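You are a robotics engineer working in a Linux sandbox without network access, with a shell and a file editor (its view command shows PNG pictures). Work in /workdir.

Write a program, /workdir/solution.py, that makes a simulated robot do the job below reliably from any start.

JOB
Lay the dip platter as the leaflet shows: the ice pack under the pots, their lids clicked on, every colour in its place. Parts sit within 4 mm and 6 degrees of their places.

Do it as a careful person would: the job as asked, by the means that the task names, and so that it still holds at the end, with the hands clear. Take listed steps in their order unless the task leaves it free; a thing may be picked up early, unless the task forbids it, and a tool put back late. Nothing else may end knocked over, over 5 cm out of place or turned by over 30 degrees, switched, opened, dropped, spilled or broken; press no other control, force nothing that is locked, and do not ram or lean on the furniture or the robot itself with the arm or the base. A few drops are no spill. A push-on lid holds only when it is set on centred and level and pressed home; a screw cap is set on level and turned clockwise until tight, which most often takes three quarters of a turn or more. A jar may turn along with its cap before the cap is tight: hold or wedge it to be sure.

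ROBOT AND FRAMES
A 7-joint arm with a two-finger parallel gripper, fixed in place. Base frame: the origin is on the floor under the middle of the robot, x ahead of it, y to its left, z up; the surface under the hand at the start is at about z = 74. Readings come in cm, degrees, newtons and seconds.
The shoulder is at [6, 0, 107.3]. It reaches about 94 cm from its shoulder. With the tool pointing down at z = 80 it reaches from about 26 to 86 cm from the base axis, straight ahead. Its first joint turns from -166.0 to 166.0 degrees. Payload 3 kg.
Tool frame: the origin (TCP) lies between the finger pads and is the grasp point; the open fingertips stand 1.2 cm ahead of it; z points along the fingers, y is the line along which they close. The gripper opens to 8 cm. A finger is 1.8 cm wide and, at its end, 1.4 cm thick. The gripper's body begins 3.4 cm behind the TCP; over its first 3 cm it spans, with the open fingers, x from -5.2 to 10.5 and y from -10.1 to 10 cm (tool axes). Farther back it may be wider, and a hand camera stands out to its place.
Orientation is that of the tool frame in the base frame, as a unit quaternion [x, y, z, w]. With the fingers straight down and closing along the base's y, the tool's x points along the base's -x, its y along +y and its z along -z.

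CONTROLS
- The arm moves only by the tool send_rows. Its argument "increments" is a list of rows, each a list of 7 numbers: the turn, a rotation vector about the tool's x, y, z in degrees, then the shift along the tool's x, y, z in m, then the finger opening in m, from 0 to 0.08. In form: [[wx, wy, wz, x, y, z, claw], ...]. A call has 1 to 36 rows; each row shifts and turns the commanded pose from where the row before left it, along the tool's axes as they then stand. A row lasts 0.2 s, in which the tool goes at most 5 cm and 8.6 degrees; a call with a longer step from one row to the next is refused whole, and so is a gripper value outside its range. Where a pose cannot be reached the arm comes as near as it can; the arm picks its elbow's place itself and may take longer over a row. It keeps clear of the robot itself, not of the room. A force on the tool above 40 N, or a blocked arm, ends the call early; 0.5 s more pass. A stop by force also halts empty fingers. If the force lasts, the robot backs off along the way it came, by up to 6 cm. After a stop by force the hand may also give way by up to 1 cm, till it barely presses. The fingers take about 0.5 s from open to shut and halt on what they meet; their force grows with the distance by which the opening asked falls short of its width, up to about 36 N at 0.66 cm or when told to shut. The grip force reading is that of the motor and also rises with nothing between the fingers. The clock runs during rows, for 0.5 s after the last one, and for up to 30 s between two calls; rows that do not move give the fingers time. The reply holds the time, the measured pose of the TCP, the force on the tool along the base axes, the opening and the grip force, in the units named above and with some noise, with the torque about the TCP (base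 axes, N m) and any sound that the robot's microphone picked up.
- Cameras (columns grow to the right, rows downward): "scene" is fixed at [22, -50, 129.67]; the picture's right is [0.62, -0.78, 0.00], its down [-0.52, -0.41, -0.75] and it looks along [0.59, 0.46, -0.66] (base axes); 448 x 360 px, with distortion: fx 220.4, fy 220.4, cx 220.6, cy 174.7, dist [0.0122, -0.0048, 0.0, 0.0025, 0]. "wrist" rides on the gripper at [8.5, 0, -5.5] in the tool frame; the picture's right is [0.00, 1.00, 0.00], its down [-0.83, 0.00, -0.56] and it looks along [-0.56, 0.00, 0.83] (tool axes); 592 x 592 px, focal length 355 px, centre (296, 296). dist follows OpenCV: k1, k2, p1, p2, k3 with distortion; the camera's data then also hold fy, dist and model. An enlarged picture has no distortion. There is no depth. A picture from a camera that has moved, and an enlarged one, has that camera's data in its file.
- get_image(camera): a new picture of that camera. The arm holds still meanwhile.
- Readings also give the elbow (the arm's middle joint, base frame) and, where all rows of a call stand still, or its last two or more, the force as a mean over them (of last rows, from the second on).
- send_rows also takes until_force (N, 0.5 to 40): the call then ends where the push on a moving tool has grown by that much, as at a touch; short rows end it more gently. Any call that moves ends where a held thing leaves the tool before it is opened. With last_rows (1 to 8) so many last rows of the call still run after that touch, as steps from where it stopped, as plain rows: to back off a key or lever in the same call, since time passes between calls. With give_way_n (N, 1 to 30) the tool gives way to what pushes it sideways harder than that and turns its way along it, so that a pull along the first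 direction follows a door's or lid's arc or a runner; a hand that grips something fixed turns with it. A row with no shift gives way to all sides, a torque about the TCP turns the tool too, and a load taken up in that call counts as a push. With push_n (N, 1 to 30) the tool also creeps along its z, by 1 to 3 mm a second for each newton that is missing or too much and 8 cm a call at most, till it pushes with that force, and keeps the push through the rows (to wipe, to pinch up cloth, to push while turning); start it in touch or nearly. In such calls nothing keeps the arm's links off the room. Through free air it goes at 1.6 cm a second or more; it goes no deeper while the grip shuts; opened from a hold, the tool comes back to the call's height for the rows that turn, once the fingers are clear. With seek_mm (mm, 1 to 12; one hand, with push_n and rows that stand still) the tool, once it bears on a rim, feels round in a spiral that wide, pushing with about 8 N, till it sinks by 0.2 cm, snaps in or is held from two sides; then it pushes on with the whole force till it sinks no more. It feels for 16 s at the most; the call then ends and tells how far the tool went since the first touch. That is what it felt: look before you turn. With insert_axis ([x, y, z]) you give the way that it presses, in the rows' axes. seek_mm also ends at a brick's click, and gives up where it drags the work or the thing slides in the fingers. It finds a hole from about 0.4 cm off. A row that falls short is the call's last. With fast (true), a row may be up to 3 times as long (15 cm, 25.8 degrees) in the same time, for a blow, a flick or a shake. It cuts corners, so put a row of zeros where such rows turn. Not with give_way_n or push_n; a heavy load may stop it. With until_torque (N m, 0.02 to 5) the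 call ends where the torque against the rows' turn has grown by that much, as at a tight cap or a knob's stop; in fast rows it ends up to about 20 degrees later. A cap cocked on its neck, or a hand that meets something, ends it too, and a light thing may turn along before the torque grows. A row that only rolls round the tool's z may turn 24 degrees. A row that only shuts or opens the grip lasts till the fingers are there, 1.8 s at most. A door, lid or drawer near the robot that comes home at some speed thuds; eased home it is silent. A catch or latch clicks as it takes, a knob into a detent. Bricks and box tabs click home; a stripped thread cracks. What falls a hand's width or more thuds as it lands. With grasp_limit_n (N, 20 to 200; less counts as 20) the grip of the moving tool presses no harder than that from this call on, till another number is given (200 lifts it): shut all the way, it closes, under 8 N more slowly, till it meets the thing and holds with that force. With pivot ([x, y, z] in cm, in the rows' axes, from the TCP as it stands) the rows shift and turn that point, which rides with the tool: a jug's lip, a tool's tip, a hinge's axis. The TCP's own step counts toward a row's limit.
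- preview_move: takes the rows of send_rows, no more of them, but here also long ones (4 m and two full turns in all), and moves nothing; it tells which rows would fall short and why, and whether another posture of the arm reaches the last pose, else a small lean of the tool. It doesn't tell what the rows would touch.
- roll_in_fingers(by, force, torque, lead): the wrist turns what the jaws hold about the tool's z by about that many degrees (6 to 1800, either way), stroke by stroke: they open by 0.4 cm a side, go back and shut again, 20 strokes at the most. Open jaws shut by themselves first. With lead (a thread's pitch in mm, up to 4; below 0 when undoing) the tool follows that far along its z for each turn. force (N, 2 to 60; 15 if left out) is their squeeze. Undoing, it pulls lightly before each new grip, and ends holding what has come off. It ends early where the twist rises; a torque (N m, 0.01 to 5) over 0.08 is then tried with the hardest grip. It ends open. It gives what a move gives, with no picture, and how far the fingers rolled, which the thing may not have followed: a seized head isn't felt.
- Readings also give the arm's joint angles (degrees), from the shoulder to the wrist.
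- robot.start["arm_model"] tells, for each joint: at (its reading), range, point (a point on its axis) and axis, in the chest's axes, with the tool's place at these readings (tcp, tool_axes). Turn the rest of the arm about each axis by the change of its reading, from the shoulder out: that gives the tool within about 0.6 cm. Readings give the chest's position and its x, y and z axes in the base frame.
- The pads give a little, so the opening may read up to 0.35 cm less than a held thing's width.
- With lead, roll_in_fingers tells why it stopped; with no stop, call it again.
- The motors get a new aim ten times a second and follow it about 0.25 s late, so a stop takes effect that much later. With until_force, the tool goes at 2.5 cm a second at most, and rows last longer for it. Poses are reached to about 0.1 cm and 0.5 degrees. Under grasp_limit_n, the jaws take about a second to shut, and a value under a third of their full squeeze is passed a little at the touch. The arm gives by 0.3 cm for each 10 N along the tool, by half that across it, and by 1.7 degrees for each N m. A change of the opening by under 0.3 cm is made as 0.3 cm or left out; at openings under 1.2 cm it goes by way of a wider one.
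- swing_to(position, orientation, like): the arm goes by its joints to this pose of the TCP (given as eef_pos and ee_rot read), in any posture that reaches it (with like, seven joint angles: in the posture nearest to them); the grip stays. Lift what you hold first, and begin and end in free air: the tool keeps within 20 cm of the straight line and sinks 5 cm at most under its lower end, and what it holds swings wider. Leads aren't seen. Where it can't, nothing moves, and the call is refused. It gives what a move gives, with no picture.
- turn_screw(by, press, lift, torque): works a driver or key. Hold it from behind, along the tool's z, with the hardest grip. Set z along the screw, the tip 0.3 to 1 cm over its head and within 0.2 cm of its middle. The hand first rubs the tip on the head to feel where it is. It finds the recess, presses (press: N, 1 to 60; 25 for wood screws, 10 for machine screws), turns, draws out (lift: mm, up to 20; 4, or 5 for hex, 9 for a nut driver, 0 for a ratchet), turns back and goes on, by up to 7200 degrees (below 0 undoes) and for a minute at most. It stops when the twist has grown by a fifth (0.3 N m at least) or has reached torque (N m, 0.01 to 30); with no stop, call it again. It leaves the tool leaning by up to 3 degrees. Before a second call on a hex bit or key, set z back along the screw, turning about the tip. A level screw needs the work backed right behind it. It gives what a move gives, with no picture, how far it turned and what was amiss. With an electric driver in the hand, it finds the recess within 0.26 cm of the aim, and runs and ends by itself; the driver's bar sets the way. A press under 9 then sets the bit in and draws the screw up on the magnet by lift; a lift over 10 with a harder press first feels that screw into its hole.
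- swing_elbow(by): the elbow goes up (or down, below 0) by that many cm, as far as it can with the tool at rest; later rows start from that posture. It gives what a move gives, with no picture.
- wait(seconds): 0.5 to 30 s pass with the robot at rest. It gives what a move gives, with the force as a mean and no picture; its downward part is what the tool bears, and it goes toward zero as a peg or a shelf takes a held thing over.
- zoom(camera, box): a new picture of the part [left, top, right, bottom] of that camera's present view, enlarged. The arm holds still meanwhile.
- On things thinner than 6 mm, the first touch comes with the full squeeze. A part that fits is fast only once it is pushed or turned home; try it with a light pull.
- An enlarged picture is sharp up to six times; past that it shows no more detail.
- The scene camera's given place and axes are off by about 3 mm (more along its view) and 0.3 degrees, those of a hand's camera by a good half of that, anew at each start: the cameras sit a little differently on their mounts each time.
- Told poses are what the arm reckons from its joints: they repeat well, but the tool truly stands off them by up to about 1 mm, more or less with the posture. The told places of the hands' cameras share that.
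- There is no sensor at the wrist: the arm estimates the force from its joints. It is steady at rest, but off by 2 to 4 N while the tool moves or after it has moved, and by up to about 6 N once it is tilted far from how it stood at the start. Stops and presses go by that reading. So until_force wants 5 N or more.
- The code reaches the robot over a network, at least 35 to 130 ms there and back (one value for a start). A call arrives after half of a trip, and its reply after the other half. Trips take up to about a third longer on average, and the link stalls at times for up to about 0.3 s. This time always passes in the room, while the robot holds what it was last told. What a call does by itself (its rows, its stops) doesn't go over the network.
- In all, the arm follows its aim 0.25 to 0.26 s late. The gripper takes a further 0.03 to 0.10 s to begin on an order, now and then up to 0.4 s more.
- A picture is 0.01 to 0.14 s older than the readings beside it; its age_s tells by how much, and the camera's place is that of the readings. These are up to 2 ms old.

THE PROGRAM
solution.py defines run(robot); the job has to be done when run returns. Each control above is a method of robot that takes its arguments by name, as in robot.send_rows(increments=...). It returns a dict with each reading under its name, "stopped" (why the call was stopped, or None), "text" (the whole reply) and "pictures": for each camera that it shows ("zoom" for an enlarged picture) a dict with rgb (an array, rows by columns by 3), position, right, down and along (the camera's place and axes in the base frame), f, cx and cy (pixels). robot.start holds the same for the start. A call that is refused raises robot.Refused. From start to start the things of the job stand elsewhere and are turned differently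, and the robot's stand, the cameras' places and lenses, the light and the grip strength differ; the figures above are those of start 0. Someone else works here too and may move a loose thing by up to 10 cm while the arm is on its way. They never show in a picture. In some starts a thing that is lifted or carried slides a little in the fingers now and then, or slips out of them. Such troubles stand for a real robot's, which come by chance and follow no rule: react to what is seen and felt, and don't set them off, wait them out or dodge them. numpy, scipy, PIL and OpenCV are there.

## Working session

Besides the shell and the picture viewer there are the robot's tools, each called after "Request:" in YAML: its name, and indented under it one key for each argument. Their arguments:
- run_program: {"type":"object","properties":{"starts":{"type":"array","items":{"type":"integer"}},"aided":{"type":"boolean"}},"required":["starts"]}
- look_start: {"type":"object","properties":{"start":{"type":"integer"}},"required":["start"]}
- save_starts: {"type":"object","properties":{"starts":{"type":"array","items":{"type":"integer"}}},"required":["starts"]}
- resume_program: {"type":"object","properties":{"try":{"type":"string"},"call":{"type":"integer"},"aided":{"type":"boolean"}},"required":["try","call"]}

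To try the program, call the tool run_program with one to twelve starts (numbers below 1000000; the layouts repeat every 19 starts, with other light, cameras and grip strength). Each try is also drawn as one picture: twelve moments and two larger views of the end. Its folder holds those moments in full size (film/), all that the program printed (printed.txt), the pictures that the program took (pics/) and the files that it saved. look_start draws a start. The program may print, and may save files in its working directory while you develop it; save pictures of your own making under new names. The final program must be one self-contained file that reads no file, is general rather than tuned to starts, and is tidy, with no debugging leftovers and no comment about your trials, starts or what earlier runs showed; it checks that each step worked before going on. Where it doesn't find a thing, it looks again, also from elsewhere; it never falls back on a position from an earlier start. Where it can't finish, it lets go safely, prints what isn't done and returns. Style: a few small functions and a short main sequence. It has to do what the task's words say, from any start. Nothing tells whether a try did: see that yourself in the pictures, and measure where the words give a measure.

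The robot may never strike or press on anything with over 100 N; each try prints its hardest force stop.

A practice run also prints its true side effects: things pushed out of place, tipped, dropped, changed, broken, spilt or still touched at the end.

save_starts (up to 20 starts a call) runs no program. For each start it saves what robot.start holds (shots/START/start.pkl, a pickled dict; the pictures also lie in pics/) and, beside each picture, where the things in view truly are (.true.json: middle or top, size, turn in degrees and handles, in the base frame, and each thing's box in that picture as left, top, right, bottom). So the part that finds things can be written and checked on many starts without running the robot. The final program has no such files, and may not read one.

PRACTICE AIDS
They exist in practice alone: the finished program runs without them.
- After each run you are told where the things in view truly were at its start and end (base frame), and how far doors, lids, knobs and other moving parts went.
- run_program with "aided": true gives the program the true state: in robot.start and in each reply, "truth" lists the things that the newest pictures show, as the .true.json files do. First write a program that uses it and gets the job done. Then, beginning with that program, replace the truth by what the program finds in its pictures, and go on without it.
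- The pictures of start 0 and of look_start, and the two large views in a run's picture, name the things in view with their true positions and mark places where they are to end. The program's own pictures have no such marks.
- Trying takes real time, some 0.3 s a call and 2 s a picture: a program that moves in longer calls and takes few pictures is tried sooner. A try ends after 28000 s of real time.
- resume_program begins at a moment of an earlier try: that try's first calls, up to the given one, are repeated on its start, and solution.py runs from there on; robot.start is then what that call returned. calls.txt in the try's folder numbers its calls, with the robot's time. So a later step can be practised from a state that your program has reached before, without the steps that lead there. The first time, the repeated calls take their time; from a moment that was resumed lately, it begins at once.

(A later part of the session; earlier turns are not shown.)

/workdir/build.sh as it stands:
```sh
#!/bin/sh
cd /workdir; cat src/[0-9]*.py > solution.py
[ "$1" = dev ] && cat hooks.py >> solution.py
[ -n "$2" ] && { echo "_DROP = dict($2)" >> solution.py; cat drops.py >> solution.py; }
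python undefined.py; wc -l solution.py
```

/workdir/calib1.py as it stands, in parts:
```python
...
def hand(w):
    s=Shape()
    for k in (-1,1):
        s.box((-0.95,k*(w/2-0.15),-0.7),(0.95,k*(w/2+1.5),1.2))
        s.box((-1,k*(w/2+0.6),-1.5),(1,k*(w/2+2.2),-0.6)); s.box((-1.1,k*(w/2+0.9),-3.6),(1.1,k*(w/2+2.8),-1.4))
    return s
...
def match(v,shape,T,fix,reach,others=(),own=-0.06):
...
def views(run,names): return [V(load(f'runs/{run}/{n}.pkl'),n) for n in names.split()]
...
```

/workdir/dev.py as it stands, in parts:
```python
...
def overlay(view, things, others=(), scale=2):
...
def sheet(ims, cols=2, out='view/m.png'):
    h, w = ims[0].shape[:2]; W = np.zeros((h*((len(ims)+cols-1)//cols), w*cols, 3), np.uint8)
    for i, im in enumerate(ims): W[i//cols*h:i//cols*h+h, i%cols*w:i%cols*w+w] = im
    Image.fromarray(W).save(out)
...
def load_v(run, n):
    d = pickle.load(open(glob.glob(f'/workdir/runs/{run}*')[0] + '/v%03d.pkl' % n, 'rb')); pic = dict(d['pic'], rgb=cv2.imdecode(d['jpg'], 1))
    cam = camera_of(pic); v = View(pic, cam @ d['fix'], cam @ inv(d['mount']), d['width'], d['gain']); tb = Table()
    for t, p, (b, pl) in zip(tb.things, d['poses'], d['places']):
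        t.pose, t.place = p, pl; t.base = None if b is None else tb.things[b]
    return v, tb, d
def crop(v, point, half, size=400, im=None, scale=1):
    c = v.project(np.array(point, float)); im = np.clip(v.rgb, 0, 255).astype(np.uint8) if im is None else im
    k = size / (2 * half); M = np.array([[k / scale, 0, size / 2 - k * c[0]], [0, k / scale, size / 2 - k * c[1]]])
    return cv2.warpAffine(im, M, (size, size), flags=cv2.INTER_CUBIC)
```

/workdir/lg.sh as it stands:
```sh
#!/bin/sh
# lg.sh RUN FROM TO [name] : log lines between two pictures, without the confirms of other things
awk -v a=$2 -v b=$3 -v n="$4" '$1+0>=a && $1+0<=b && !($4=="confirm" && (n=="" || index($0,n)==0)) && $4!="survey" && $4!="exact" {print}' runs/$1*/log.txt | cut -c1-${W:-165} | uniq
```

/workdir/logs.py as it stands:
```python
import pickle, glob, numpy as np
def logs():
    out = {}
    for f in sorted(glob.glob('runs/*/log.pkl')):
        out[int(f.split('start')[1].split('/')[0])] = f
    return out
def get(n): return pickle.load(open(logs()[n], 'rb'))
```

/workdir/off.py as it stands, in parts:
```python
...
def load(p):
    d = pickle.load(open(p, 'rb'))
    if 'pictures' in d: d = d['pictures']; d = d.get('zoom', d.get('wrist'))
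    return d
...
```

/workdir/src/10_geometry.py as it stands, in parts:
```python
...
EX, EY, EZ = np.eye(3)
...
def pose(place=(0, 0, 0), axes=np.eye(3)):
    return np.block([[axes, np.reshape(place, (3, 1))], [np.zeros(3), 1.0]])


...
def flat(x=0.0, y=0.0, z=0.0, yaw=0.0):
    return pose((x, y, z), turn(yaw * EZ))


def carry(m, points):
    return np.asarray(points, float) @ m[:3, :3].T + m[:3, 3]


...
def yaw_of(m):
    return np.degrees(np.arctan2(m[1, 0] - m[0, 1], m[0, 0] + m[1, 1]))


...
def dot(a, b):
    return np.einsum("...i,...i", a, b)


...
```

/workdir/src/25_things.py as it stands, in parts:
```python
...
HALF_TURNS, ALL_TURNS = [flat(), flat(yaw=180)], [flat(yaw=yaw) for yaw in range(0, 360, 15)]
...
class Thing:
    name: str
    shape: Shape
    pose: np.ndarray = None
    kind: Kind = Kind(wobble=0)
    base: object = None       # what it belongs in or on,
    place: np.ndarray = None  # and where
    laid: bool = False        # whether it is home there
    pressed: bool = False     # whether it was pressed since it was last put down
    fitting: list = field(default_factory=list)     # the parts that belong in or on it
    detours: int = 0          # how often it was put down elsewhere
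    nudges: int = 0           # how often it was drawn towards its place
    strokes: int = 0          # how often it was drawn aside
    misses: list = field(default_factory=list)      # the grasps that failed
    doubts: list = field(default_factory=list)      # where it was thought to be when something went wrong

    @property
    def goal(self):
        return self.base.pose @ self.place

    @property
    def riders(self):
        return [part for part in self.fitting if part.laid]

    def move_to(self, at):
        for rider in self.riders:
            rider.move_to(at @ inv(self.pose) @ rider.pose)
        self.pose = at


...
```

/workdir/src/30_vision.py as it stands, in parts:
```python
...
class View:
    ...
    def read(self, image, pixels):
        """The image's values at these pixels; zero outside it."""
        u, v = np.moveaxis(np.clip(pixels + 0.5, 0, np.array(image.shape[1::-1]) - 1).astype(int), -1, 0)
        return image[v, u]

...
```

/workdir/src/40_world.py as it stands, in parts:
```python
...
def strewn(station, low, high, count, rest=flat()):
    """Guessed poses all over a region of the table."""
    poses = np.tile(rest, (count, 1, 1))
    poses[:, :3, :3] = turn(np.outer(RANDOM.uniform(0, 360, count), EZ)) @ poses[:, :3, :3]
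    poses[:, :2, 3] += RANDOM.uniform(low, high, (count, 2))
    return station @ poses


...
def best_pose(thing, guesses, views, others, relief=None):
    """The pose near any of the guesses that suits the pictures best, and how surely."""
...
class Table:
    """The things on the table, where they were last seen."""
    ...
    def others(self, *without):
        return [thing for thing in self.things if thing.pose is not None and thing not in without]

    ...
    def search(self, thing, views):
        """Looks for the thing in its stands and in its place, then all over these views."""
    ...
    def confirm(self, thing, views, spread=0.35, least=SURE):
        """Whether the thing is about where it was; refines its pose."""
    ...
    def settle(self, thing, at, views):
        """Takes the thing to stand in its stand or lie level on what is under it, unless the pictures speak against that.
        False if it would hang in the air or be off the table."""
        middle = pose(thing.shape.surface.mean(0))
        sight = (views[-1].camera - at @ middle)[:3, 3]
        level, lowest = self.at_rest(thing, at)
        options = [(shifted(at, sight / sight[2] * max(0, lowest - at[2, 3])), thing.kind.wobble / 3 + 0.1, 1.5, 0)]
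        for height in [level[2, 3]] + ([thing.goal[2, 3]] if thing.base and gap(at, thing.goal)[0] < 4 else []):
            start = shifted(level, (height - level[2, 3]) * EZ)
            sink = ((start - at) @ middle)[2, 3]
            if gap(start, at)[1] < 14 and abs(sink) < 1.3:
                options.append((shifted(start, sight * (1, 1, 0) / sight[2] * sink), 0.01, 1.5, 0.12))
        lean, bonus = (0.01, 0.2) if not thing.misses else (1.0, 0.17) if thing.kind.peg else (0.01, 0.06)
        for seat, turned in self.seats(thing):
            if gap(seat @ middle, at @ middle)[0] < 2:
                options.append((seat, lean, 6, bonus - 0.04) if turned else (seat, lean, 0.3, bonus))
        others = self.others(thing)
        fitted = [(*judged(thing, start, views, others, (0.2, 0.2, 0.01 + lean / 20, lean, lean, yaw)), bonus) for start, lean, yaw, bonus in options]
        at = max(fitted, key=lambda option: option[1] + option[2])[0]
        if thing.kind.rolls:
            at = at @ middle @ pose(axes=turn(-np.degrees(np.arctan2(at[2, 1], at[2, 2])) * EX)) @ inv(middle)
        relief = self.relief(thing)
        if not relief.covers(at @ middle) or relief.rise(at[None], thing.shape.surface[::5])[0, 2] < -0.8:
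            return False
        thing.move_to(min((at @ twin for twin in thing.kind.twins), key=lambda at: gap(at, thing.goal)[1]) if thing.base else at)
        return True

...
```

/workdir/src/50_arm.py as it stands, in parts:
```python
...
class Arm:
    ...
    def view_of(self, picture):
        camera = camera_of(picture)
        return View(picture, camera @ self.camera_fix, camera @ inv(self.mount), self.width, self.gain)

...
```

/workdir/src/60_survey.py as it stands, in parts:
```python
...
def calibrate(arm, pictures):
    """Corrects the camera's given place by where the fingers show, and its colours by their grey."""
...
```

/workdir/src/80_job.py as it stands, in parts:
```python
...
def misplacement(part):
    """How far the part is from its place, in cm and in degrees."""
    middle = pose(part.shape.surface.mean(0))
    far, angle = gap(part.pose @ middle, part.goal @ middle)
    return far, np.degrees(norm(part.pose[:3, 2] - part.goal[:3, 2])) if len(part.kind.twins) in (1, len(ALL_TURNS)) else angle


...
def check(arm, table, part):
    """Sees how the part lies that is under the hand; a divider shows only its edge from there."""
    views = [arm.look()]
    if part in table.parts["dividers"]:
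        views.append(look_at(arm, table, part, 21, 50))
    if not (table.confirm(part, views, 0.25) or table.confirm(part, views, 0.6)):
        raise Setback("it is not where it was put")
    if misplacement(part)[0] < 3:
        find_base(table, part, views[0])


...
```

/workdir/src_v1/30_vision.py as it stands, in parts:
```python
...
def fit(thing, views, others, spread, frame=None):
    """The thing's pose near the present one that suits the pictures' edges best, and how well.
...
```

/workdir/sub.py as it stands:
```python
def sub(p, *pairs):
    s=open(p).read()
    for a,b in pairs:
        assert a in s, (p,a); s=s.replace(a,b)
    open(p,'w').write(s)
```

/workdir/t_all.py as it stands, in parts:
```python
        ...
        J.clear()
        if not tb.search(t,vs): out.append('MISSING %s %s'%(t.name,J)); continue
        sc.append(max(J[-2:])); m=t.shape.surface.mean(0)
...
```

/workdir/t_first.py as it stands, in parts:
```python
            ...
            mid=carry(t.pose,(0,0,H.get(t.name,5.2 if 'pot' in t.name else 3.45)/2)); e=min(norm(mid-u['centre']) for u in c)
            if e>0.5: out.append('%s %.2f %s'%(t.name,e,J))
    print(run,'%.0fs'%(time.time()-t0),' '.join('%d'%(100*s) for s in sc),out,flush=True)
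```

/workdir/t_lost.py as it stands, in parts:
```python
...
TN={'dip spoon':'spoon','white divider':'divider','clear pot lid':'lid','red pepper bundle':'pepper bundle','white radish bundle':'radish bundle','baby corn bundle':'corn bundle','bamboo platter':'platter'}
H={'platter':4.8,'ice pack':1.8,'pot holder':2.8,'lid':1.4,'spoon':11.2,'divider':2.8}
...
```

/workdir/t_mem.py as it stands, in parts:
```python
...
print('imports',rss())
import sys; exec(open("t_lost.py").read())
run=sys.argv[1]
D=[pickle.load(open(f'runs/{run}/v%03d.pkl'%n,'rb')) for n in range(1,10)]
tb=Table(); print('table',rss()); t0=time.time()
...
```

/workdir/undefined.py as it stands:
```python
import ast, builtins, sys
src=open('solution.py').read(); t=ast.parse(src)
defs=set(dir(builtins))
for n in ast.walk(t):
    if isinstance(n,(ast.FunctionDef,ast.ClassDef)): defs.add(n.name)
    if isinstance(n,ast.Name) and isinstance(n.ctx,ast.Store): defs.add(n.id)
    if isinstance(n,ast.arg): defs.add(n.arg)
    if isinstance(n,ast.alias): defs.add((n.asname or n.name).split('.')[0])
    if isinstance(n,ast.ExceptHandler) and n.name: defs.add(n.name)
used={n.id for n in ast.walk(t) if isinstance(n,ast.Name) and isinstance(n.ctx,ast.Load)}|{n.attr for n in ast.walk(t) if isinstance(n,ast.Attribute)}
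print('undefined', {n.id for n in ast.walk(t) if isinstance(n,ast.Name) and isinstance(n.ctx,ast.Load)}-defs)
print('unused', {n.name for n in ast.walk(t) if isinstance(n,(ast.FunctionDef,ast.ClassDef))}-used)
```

```bash
cd /workdir && cat > t_ext.py <<'E'
import sys; exec(open("t_lost.py").read())
for st in sys.argv[1:]:
    run='043_start'+st
    D=[pickle.load(open(f'runs/{run}/v%03d.pkl'%n,'rb')) for n in range(1,10)]; T=sum((d["truth"] for d in D),[])
    tb=Table(); arm=Arm.__new__(Arm); arm.mount,arm.camera_fix,arm.gain,arm.width=D[0]['mount'],pose(),1.0,8.0
    pics=[dict(d['pic'],rgb=cv2.imdecode(d['jpg'],1)) for d in D]; calibrate(arm,pics[:3]); views=[arm.view_of(p) for p in pics]
    guesses=strewn(flat(z=74),(15,-70),(90,80),200000)
    at,sure=best_pose(tb.boards,guesses[dot(guesses[:, :2, 0], guesses[:, :2, 3]) > 42],views[:3],[]); del guesses
    tb.boards.pose=flat(*at[:3,3],yaw_of(at)); new=views[3:]; tb.boards.pose,_=fit(tb.boards,new[1:],[],(0.5,0.5,0.3,0.01,0.01,0.6)); sc=[sure]; out=[]
    for t in tb.things[1:]:
        J.clear()
        if not tb.search(t,views[1:2]+new): out.append('MISSING %s %s'%(t.name,J)); continue
        sc.append(max(J[-2:]))
        c=[u for u in T if TN.get(u['name'],u['name'].replace(' dip',''))==t.name]
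        if c:
            mid=carry(t.pose,(0,0,H.get(t.name,5.2 if 'pot' in t.name else 3.45)/2)); e=min(norm(mid-u['centre']) for u in c)
            if e>0.35: out.append('%s %.2f %s'%(t.name,e,J))
    print(st,' '.join('%d'%(100*s) for s in sc),out,flush=True)
E
export OMP_NUM_THREADS=1; (timeout 570 python t_ext.py 308 312 329 332 326 > a.txt 2>&1 &  timeout 570 python t_ext.py 358 315 347 354 302 > b.txt 2>&1; wait); cat a.txt b.txt; grep -c joints runs/043_start340/log.txt; grep joints runs/043_start340/log.txt | awk 'NR%6==0' | cut -c1-100 | head -20
```

```text
308 70 82 74 88 83 66 69 68 84 88 85 68 65 84 81 71 69 68 63 70 74 76 []
312 73 71 70 86 78 65 64 67 84 75 84 74 43 86 86 69 69 69 65 71 69 72 []
329 77 81 71 84 83 67 70 69 85 81 83 78 56 88 85 82 72 67 70 68 75 69 []
332 70 78 73 88 85 65 69 70 82 84 83 71 69 87 86 80 75 63 64 66 75 74 ['lid 7.44 [0.85, 0.84, 0.84, 0.81]', 'lid 14.88 [0.84, 0.83, 0.8]']
326 71 82 72 88 84 61 69 60 84 84 83 75 69 87 85 75 75 70 66 72 75 70 []
358 76 82 76 88 86 67 76 70 87 83 81 75 77 88 87 83 65 73 64 67 78 70 []
315 66 65 73 79 73 60 60 59 84 84 72 63 52 86 71 70 60 64 62 63 69 69 []
347 73 77 61 78 78 64 67 68 85 84 77 70 70 82 82 74 68 64 61 68 71 69 ['lid 7.38 [0.86, 0.84, 0.85, 0.84]', 'lid 14.82 [0.85, 0.84, 0.83]']
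354 73 86 70 87 91 72 77 74 85 84 85 79 65 90 87 81 79 70 66 75 74 72 []
302 73 82 65 55 65 67 66 56 80 78 79 69 66 73 66 66 66 68 65 73 76 66 ['red pot 0.54 [0.6, 0.57, 0.57, 0.57, 0.49]']
7
102 c632 t1124   joints [-1.2, 34.4, 45.9, 102.1, -28.1, 65.9, 5.9]
```

```bash
cd /workdir && ./build.sh dev "limit=3000"; n=$(grep -m1 "does not go in" runs/043_start340/log.txt | awk '{print $1}'); W=150 ./lg.sh 043_start340 $((n-6)) $((n+1)) divider | grep -v "  lower\|base True" | head -40
```

```text
undefined set()
unused {'__getattr__', '__init__'}
1832 solution.py
 83 c497 t901 confirm divider True [0.94, 0.94, 0.88, 0.93] [-4.62 -2.66  0.85] ERR [-0.05  0.06 -0.06] yaw 0.4 tilt 0/0 off 0.04 0.4
 83 c497 t901 CHECK divider off 0.09 0.4
 83 c497 t901 plan divider  pick [90.  0.  0.] put [-0.  0.  0.] open 1.4
 84 c502 t911 confirm divider True [0.83, 0.82, 0.6, 0.6] [-7.55 23.54  1.14] ERR [ 0.02 -0.43  0.22] yaw 0.1 tilt 4/0 
 84 c502 t911 plan divider  pick [90.  4.  1.] put [-0.  0.  0.] open 1.4
 86 c514 t930   inhand [0.23, 0.48, 0.63, 0.62, 0.45, 0.46]  w 0.34 ERR [-0.49  0.    0.29] yaw 0.3 tilt 0/3
 86 c518 t937     send_rows stopped in row 3: the force on the tool changed by None F [-0.9, -1.7, 0.1] w 0.34 [-4.48  2.58  7.41]
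 86 c518 t937   go_in 4.650124645233149 dz 4.57
 87 c523 t943   inhand [0.25, 0.48, 0.6, 0.61, 0.47, 0.46]  w 0.34 ERR [-0.45 -0.02  0.28] yaw 0.3 tilt 1/3
 87 c527 t951     send_rows stopped in row 9: the force on the tool changed by None F [-2.4, -1.6, -0.3] w 0.34 [-4.8   2.6   5.85]
 87 c527 t951   go_in 3.020142765045165 dz 2.96
 88 c532 t957   inhand [0.25, 0.48, 0.62, 0.63, 0.47, 0.57]  w 0.34 ERR [-0.47 -0.06  0.22] yaw -0.0 tilt 0/3
 88 c534 t962     send_rows stopped in row 9: the force on the tool changed by None F [-2.8, -0.7, -0.1] w 0.34 [-4.79  2.63  5.94]
 88 c534 t962   go_in 3.2201565933227556 dz 3.09
 89 c539 t968   inhand [0.28, 0.48, 0.61, 0.62, 0.47, 0.6]  w 0.34 ERR [-0.41 -0.01  0.27] yaw -0.0 tilt 0/3
 89 c543 t974     send_rows stopped in row 3: the force on the tool changed by None F [-2.0, -1.2, 0.6] w 0.34 [-4.58  2.46  7.39]
 89 c543 t974   go_in 4.6501713752746525 dz 4.54
 89 c544 t976   !! put_down it does not go in
 89 c544 t976 recover
 89 c544 t976 put_aside
 90 c549 t985   inhand [0.42, 0.48, 0.4, 0.58, 0.38, 0.56]  w 0.34 ERR [ 0.02 -0.4   0.54] yaw 0.1 tilt 0/4
 90 c553 t991     send_rows stopped in row 4: the force on the tool changed by None F [-1.7, -2.0, 1.6] w 0.34 [-11.59  24.07   3.84]
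 90 c553 t991   go_in 1.1199999999999903 dz 1.00
```

Request:
run_program:
  starts: [302,312,315,331]
  aided: true

```text
start 302: the program ran to its end; ended at 1059 s after 626 calls; force stops 0; side effects: none; picture: runs/044_start302/film.png
truly, at the start (base frame, cm): bamboo platter middle [68.1, 15.5, 76.4], turned -90.0 degrees; ice pack middle [66.7, 46.0, 75.7], turned -90.0 degrees; pot holder middle [75.5, 46.0, 77.2], turned -90.0 degrees; blue dip pot middle [75.9, -5.0, 77.4], turned -90.0 degrees; green dip pot middle [79.7, -15.3, 77.4], turned -161.0 degrees; red dip pot middle [82.1, -22.5, 77.0], turned 164.0 degrees; dip spoon middle [76.1, -26.5, 80.4], turned -90.0 degrees; dip spoon middle [68.6, -26.5, 80.4], turned -90.0 degrees; white divider middle [60.5, 52.5, 76.2], turned -90.0 degrees; white divider middle [60.5, 39.5, 76.2], turned -90.0 degrees; white divider middle [56.5, 52.5, 76.2], turned -90.0 degrees; white divider middle [56.5, 39.5, 76.2], turned -90.0 degrees; carrot bundle middle [58.7, -15.0, 76.5], turned -90.0 degrees; cucumber bundle middle [36.1, -14.3, 75.7], turned 64.0 degrees; red pepper bundle middle [58.7, -9.5, 76.5], turned -90.0 degrees; white radish bundle middle [58.7, -4.0, 76.5], turned -90.0 degrees
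truly, at the end (base frame, cm): bamboo platter middle [68.1, 15.5, 76.4], turned -90.0 degrees; ice pack middle [73.4, 15.6, 75.7], turned -90.0 degrees; pot holder middle [73.2, 15.6, 79.4], turned -90.0 degrees; blue dip pot middle [73.2, 15.6, 79.2], turned -69.0 degrees; green dip pot middle [73.3, 24.4, 79.2], turned -149.0 degrees; red dip pot middle [73.1, 6.8, 79.2], turned -128.0 degrees; dip spoon middle [73.1, 11.1, 82.2], turned -90.0 degrees; dip spoon middle [73.2, 20.1, 82.2], turned -90.0 degrees; white divider middle [63.5, 23.5, 76.2], turned -180.0 degrees; white divider middle [63.5, 12.9, 76.2], turned 180.0 degrees; white divider middle [63.4, 7.6, 76.2], turned 180.0 degrees; white divider middle [63.5, 18.2, 76.2], turned -180.0 degrees; carrot bundle middle [63.5, 26.2, 76.5], turned -90.0 degrees; cucumber bundle middle [63.6, 20.8, 76.5], turned 90.0 degrees; red pepper bundle middle [63.5, 15.5, 76.5], turned -90.0 degrees; white radish bundle middle [63.5, 10.2, 76.6], turned -90.0 degrees
lid: the fingers did not close on it
The platter is laid.
pics 103 calls 626 real 1402

start 312: the program ran to its end; ended at 1110 s after 681 calls; force stops 0; side effects: none; picture: runs/044_start312/film.png
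truly, at the start (base frame, cm): bamboo platter middle [47.8, 55.6, 76.4], turned -45.0 degrees; ice pack middle [25.2, 76.2, 75.7], turned -45.0 degrees; pot holder middle [31.5, 82.4, 77.2], turned -45.0 degrees; blue dip pot middle [69.2, 47.4, 77.4], turned -39.0 degrees; green dip pot middle [73.1, 41.3, 77.4], turned -45.0 degrees; red dip pot middle [81.8, 40.3, 77.1], turned -38.0 degrees; dip spoon middle [83.2, 31.5, 80.4], turned -45.0 degrees; dip spoon middle [77.9, 26.2, 80.4], turned -45.0 degrees; white divider middle [16.3, 76.4, 76.2], turned -45.0 degrees; white divider middle [25.5, 67.2, 76.2], turned -45.0 degrees; white divider middle [13.4, 73.5, 76.2], turned -45.0 degrees; white divider middle [22.6, 64.3, 76.2], turned -45.0 degrees; carrot bundle middle [62.7, 27.4, 76.5], turned -45.0 degrees; cucumber bundle middle [66.4, 19.9, 76.5], turned 43.0 degrees; red pepper bundle middle [58.8, 31.3, 76.5], turned -45.0 degrees; white radish bundle middle [54.9, 35.1, 76.5], turned -45.0 degrees
truly, at the end (base frame, cm): bamboo platter middle [47.8, 55.6, 76.4], turned -45.0 degrees; ice pack middle [51.4, 59.3, 75.7], turned -45.0 degrees; pot holder middle [51.3, 59.2, 79.4], turned -45.0 degrees; blue dip pot middle [51.3, 59.2, 79.2], turned -18.0 degrees; green dip pot middle [45.2, 65.5, 79.2], turned -17.0 degrees; red dip pot middle [57.5, 53.1, 79.2], turned 106.0 degrees; dip spoon middle [54.4, 56.0, 82.2], turned -45.0 degrees; dip spoon middle [48.2, 62.5, 82.2], turned -45.0 degrees; white divider middle [39.0, 57.9, 76.2], turned -135.0 degrees; white divider middle [42.7, 54.2, 76.2], turned -135.0 degrees; white divider middle [46.4, 50.4, 76.2], turned -135.0 degrees; white divider middle [50.1, 46.7, 76.2], turned -135.0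 degrees; carrot bundle middle [37.1, 59.7, 76.5], turned -45.0 degrees; cucumber bundle middle [40.7, 55.9, 76.5], turned 135.0 degrees; red pepper bundle middle [44.4, 52.3, 76.5], turned -45.0 degrees; white radish bundle middle [48.3, 48.6, 76.5], turned -45.0 degrees
The platter is laid.
pics 110 calls 681 real 1465

start 315: the program ran to its end; ended at 942 s after 575 calls; force stops 0; side effects: none; picture: runs/044_start315/film.png
truly, at the start (base frame, cm): bamboo platter middle [68.1, 20.5, 76.4], turned -90.0 degrees; ice pack middle [66.7, 51.0, 75.7], turned -90.0 degrees; pot holder middle [75.5, 51.0, 77.2], turned -90.0 degrees; blue dip pot middle [75.9, 0.0, 77.4], turned -90.0 degrees; green dip pot middle [75.9, -7.5, 77.4], turned -90.0 degrees; red dip pot middle [78.6, -14.9, 77.4], turned 116.0 degrees; dip spoon middle [76.1, -21.5, 80.4], turned -90.0 degrees; dip spoon middle [68.6, -21.5, 80.4], turned -90.0 degrees; white divider middle [60.5, 57.5, 76.2], turned -90.0 degrees; white divider middle [60.5, 44.5, 76.2], turned -90.0 degrees; white divider middle [56.5, 57.5, 76.2], turned -90.0 degrees; white divider middle [56.5, 44.5, 76.2], turned -90.0 degrees; carrot bundle middle [45.1, -8.6, 75.7], turned -37.0 degrees; cucumber bundle middle [58.7, -21.0, 76.5], turned -90.0 degrees; red pepper bundle middle [47.2, -18.3, 75.7], turned -144.0 degrees; white radish bundle middle [58.7, 1.0, 76.5], turned -90.0 degrees
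truly, at the end (base frame, cm): bamboo platter middle [68.1, 20.5, 76.4], turned -90.0 degrees; ice pack middle [73.0, 20.5, 75.7], turned -91.0 degrees; pot holder middle [73.3, 20.4, 79.4], turned -90.0 degrees; blue dip pot middle [73.4, 20.4, 79.2], turned -80.0 degrees; green dip pot middle [73.4, 29.3, 79.2], turned -77.0 degrees; red dip pot middle [73.4, 11.7, 79.2], turned -122.0 degrees; dip spoon middle [73.3, 16.0, 82.2], turned -90.0 degrees; dip spoon middle [73.3, 24.9, 82.2], turned -90.0 degrees; white divider middle [63.6, 23.1, 76.2], turned -180.0 degrees; white divider middle [63.5, 28.4, 76.2], turned -180.0 degrees; white divider middle [63.4, 12.6, 76.2], turned -180.0 degrees; white divider middle [63.4, 17.9, 76.2], turned -180.0 degrees; carrot bundle middle [63.5, 31.0, 76.5], turned -89.0 degrees; cucumber bundle middle [63.4, 25.8, 76.5], turned -90.0 degrees; red pepper bundle middle [63.6, 20.5, 76.5], turned -90.0 degrees; white radish bundle middle [63.5, 15.1, 76.6], turned -90.0 degrees
The platter is laid.
pics 93 calls 575 real 1282

start 331: the program ran to its end; ended at 1117 s after 702 calls; force stops 0; side effects: none; picture: runs/044_start331/film.png
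truly, at the start (base frame, cm): bamboo platter middle [47.8, 55.6, 76.4], turned -45.0 degrees; ice pack middle [25.2, 76.2, 75.7], turned -45.0 degrees; pot holder middle [31.5, 82.4, 77.2], turned -45.0 degrees; blue dip pot middle [69.2, 47.4, 77.4], turned -39.0 degrees; green dip pot middle [73.1, 41.3, 77.4], turned -45.0 degrees; red dip pot middle [81.8, 40.3, 77.1], turned -38.0 degrees; dip spoon middle [83.2, 31.5, 80.4], turned -45.0 degrees; dip spoon middle [77.9, 26.2, 80.4], turned -45.0 degrees; white divider middle [16.3, 76.4, 76.2], turned -45.0 degrees; white divider middle [25.5, 67.2, 76.2], turned -45.0 degrees; white divider middle [13.4, 73.5, 76.2], turned -45.0 degrees; white divider middle [22.6, 64.3, 76.2], turned -45.0 degrees; carrot bundle middle [62.7, 27.4, 76.5], turned -45.0 degrees; cucumber bundle middle [66.4, 19.9, 76.5], turned 43.0 degrees; red pepper bundle middle [58.8, 31.3, 76.5], turned -45.0 degrees; white radish bundle middle [54.9, 35.1, 76.5], turned -45.0 degrees
truly, at the end (base frame, cm): bamboo platter middle [47.8, 55.6, 76.4], turned -45.0 degrees; ice pack middle [51.2, 59.1, 75.7], turned -45.0 degrees; pot holder middle [51.5, 59.2, 79.4], turned -45.0 degrees; blue dip pot middle [51.7, 59.2, 79.2], turned -18.0 degrees; green dip pot middle [45.4, 65.4, 79.2], turned -5.0 degrees; red dip pot middle [57.6, 52.9, 79.2], turned 91.0 degrees; dip spoon middle [54.7, 56.0, 82.2], turned -45.0 degrees; dip spoon middle [48.4, 62.3, 82.2], turned -45.0 degrees; white divider middle [39.0, 57.9, 76.2], turned -135.0 degrees; white divider middle [42.7, 54.2, 76.2], turned -135.0 degrees; white divider middle [46.5, 50.6, 76.2], turned -135.0 degrees; white divider middle [50.3, 46.8, 76.2], turned -135.0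 degrees; carrot bundle middle [37.1, 59.9, 76.5], turned -45.0 degrees; cucumber bundle middle [40.9, 56.1, 76.5], turned 135.0 degrees; red pepper bundle middle [44.5, 52.2, 76.5], turned -46.0 degrees; white radish bundle middle [48.3, 48.6, 76.5], turned -45.0 degrees
ice pack: the fingers met something
The platter is laid.
pics 116 calls 702 real 1446
```

```bash
cd /workdir && n=$(grep -m1 "did not close" runs/044_start302/log.txt | awk '{print $1}'); W=170 ./lg.sh 044_start302 $((n-1)) $((n+8)) lid | grep -v "  lower\|base True" | head -14; echo; n=$(grep -m1 "met something" runs/044_start331/log.txt | awk '{print $1}'); W=170 ./lg.sh 044_start331 $((n-1)) $((n+8)) ice | grep -v "base True" | head -12
python - <<'E'
from dev import *
v,tb,d=load_v('043_start340',84)
k=min(range(13,17),key=lambda k:norm(carry(inv(tb.boards.pose),tb.things[k].pose[:3,3])[:2]-(-7.6,24))); t=tb.things[k]
a=overlay(v,[t],tb.others(t),2)
t.pose=load_v('043_start340',85)[1].things[k].pose
b=overlay(v,[t],tb.others(t),2)
sheet([crop(v,t.pose[:3,3]+1.4*EZ,130,500,im,2) for im in (a,b)]+[crop(v,t.pose[:3,3]+1.4*EZ,130,500)],3)
E
```

```text
 35 c197 t344 confirm lid True [0.67, 0.69, 0.57] [ 4.5  -8.84  7.16]  off 0.31 0.0
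 35 c197 t344 CHECK lid off 0.31 0.0
 35 c197 t344 press_on
 35 c203 t354     send_rows stopped in row 7: the force on the tool changed by None F [-0.7, -1.5, -1.0] w 1.03 [ 4.55 -8.87  9.72]
 35 c207 t357     send_rows None snap F [-4.6, -2.3, 15.4] w 1.03 [ 4.62 -8.84  9.58]
 35 c208 t360 plan lid  pick [-19.  -2.  -7.] put [45.  5. -5.] open 6.5
 36 c213 t370 confirm lid True [0.89, 0.88, 0.82] [ -0.62 -35.61   0.8 ]  
 36 c213 t370 plan lid  pick [-19.  -2.  -7.] put [45.  5. -5.] open 6.5
 36 c219 t383   !! pick_up the fingers did not close on it
 36 c219 t383 recover
 42 c246 t424 search lid True [0.21, 0.01, 0.81, 0.8, 0.81, 0.79, 0.72] [  6.35 -28.79   0.8 ] 
 44 c254 t451 confirm lid True [0.85, 0.84, 0.79] [  6.37 -28.84   0.8 ]  
 44 c254 t451 confirm lid True [0.55, 0.55, 0.47] [ 4.89 -8.77  7.  ]  off 0.04 0.0
 44 c254 t451 confirm lid True [0.77, 0.77, 0.69] [ -0.59 -20.53   0.79]  

 12 c47 t102 confirm ice pack True [0.62, 0.63, 0.63] [-1.35 30.46  0.8 ] ERR [1.89 3.04 0.  ] yaw 0.0 tilt 0/0 
 12 c47 t102 plan ice pack  pick [135.   5.   5.] put [135.   5.   5.] open 5.8
 12 c51 t108     send_rows stopped in row 6: the force on the tool changed by None F [0.1, 0.9, 3.2] w 5.81 [-1.32 30.43  3.93]
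 12 c51 t108   lower (np.float64(3.0), 0.4) left 1.49 F [0.1 0.9 3.2]
 12 c51 t108   !! pick_up the fingers met something
 12 c51 t108 recover
 18 c78 t146 search ice pack True [0.18, 0.08, 0.8, 0.81, 0.79, 0.78, 0.72] [-3.23 27.38  0.81] ERR [ 0.05 -0.04  0.02] yaw 0.2 tilt 0/0
 20 c86 t167 confirm ice pack True [0.53, 0.77, 0.78] [-3.24 27.35  0.8 ] ERR [ 0.04 -0.06  0.01] yaw 0.4 tilt 0/0 
 20 c86 t167 plan ice pack NONE
 20 c86 t167 plan ice pack  pick [135.  -0.   0.] put [135.   0.  -0.] open 7.5
 20 c86 t167 plan divider PARK pick [135.   0.   0.] put [135.  -0.  -0.] open 1.4
```

View /workdir/view/m.png

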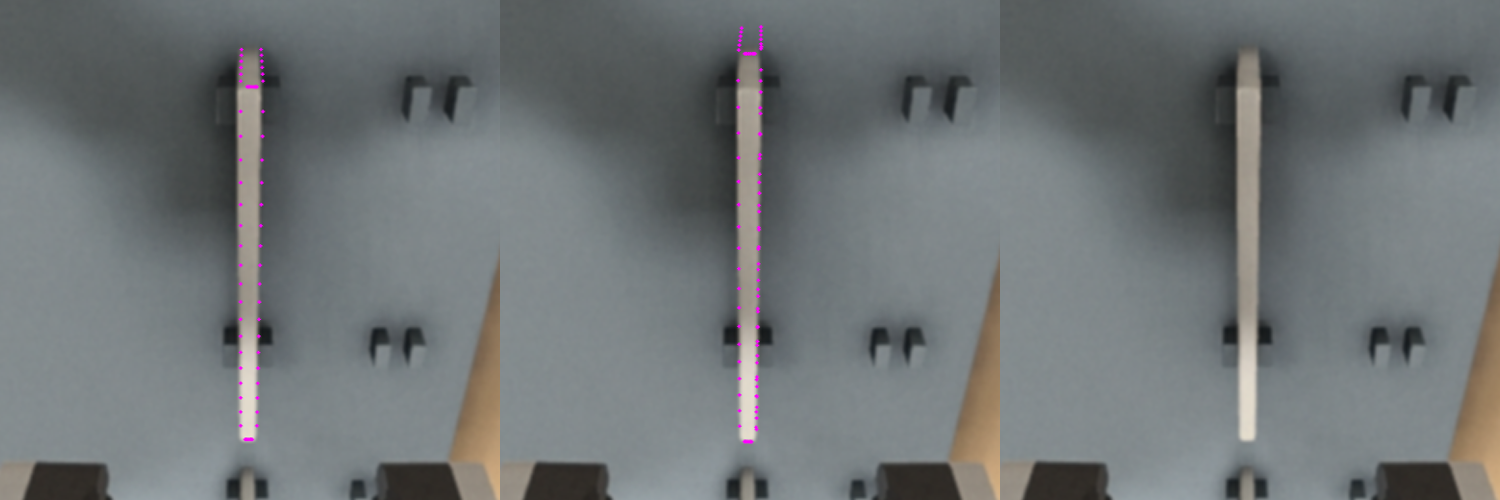

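```bash
cd /workdir && python - <<'E'
exec(open('sub.py').read())
sub('src/40_world.py',('(0.01, 0.2) if not thing.misses','(0.01, 0.3) if not thing.misses'))
E
for d in runs/03[6-8]_* runs/04[34]_*; do [ -f $d/log.txt ] && echo ${d#runs/} $(grep "confirm spoon True" $d/log.txt | grep " off " | sed -E 's/^ *([0-9]+) .* yaw (-?[0-9.]+) tilt.*/\1:\2/' | grep -v confirm | tr '\n' ' '); done
```

```text
036_start107
036_start108 170:-0.6 172:-1.3 223:-8.3 225:-2.8
036_start109 83:-0.9 85:-0.9 156:-9.0 158:-2.1 182:8.8 186:0.3 188:4.6 191:0.7 193:-0.5 207:5.5 223:-1.7 225:2.1
036_start110 47:0.3 49:0.4 76:-1.3 78:-1.6 110:-3.6 114:2.2 116:-1.8 125:-5.4 136:-5.1 152:-4.2 177:-1.2 227:1.7
037_start111
037_start112 58:-0.8 60:-0.9 68:0.1 70:0.0 78:-1.2 82:-1.0 84:-0.1 170:0.5 202:0.8 224:0.7 234:0.8 244:1.6 254:1.5 267:1.2
037_start113 58:-0.0 60:-0.4 68:0.5 70:0.3 78:0.3 82:0.5 84:-0.1 92:-0.4 94:-1.0 102:-1.0 147:1.3 147:0.6
037_start114 47:0.1 49:-0.8 57:0.1 59:-0.2 93:1.6 95:2.5 99:0.3 101:-1.7 105:-0.5 107:-0.8 110:1.3 114:-0.5 116:-0.7 124:-0.5 126:-0.9 140:1.0 146:1.0
038_start115 164:-1.6 166:-1.6
038_start116 63:-9.1 65:0.7 85:-0.1
038_start117 60:0.0 62:-0.0 176:-2.0 178:-2.0 206:-1.1 221:-1.1
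038_start118
043_start340 69:-0.0 73:0.1 102:-0.3 102:0.0 139:-0.4 139:-0.1
044_start302 57:0.1 61:0.2 103:-0.2 103:0.1
044_start312 63:-0.1 67:-0.2 110:-0.2 110:-0.3
044_start315 47:0.2 51:0.2 93:0.2 93:0.3
044_start331 67:0.1 71:0.0 116:-0.0 116:-0.1
```

```bash
cd /workdir && python - <<'E'
exec(open('sub.py').read())
sub('src/40_world.py',
('''                options.append((seat, lean, 6, bonus - 0.04) if turned else (seat, lean, 0.3, bonus))''',
 '''                options.append((seat, lean, 6 if turned or thing.kind.peg and thing.misses[1:] else 0.3, bonus - 0.04 * bool(turned)))'''))
sub('src/80_job.py',('if len(part.kind.twins) in (1, len(ALL_TURNS)) else angle','if part.kind.twins is ALL_TURNS else angle'))
E
cat > t_yaw.py <<'E'
import sys,re; sys.argv.append('x'); exec(open('t_lost.py').read())
for r in sorted(glob.glob('runs/03[6-8]_*')+glob.glob('runs/04[34]_*')):
    if not os.path.exists(r+'/log.txt'): continue
    run=os.path.basename(r); out=[]; L=open(r+'/log.txt').read().split('\n')
    for i,l in enumerate(L):
        m=re.match(r' *(\d+) \S+ \S+ CHECK spoon off ([\d.]+)',l)
        if m and float(m[2])<0.6:
            v,tb,d=load_v(run,int(m[1])); th=min(tb.things[11:13],key=lambda t:norm((t.pose-v.hand.pose)[:2,3])); th.misses=[0,0]
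            c=[t for t in d['truth'] if 'spoon' in t['name'] and norm(np.array(t['centre'])[:2]-th.pose[:2,3])<1]
            if not c: continue
            ok=tb.confirm(th,[v],0.25); w=lambda a:(a+180)%360-180
            out.append('%s:%.0f/%.0f/%.0f'%(m[1],w(c[0]['yaw']+90-yaw_of(th.goal)),w(yaw_of(th.pose)-yaw_of(th.goal)),misplacement(th)[1]))
    print(run,' '.join(out),flush=True)
E
python t_yaw.py
```

```text
036_start107 
036_start108 170:-0/-0/1 223:9/4/4
036_start109 83:1/1/2 156:10/4/4 182:-9/-3/3 191:-0/-0/1 223:-177/-179/179
036_start110 47:-1/-1/1 76:-180/-91/91 110:-177/-1/1 114:-4/-3/3
037_start111 
037_start112 58:1/-0/1 68:-0/-0/1 78:1/-1/1 82:1/-1/1
037_start113 58:0/0/1 68:-0/-0/0 78:-0/-1/1 82:-1/-0/0 92:0/0/1 102:1/-1/1
037_start114 47:0/0/1 57:0/0/0 110:179/-179/179 114:0/-0/0 124:-0/-1/1 146:178/180/180
038_start115 164:2/1/1
038_start116 63:9/4/4 85:0/-1/1
038_start117 60:-0/-0/0 176:2/2/2 206:1/1/1
038_start118 
043_start340 69:-0/-1/1 73:-0/-0/0
044_start302 57:-0/-1/1 61:-0/-0/1
044_start312 63:0/1/1 67:0/1/1
044_start315 47:-0/1/1 51:-0/0/0
044_start331 67:-0/0/0 71:-0/1/1
```

```bash
cd /workdir && python - <<'E'
exec(open('sub.py').read())
sub('src/40_world.py',('6 if turned or thing.kind.peg and thing.misses[1:] else 0.3','6 if turned or thing.twisted else 0.3'))
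sub('src/25_things.py',('''    def move_to(self, at):''','''    @property
    def twisted(self):
        """Whether it may be turned about its length, as a peg may be that was picked up more than once."""
        return self.kind.peg and len(self.misses) > 1

    def move_to(self, at):'''))
sub('src/80_job.py',('''    """Sees how the part lies that is under the hand; a divider shows only its edge from there."""''','''    """Sees how the part lies that is under the hand; a divider's height and a peg's turn show better from the side."""'''),
('''    if part in table.parts["dividers"]:
        views.append''','''    if part in table.parts["dividers"] or part.twisted:
        views.append'''))
E
./build.sh dev "spoon=1,limit=3000"
```

```text
undefined set()
unused {'__init__', '__getattr__'}
1837 solution.py
```

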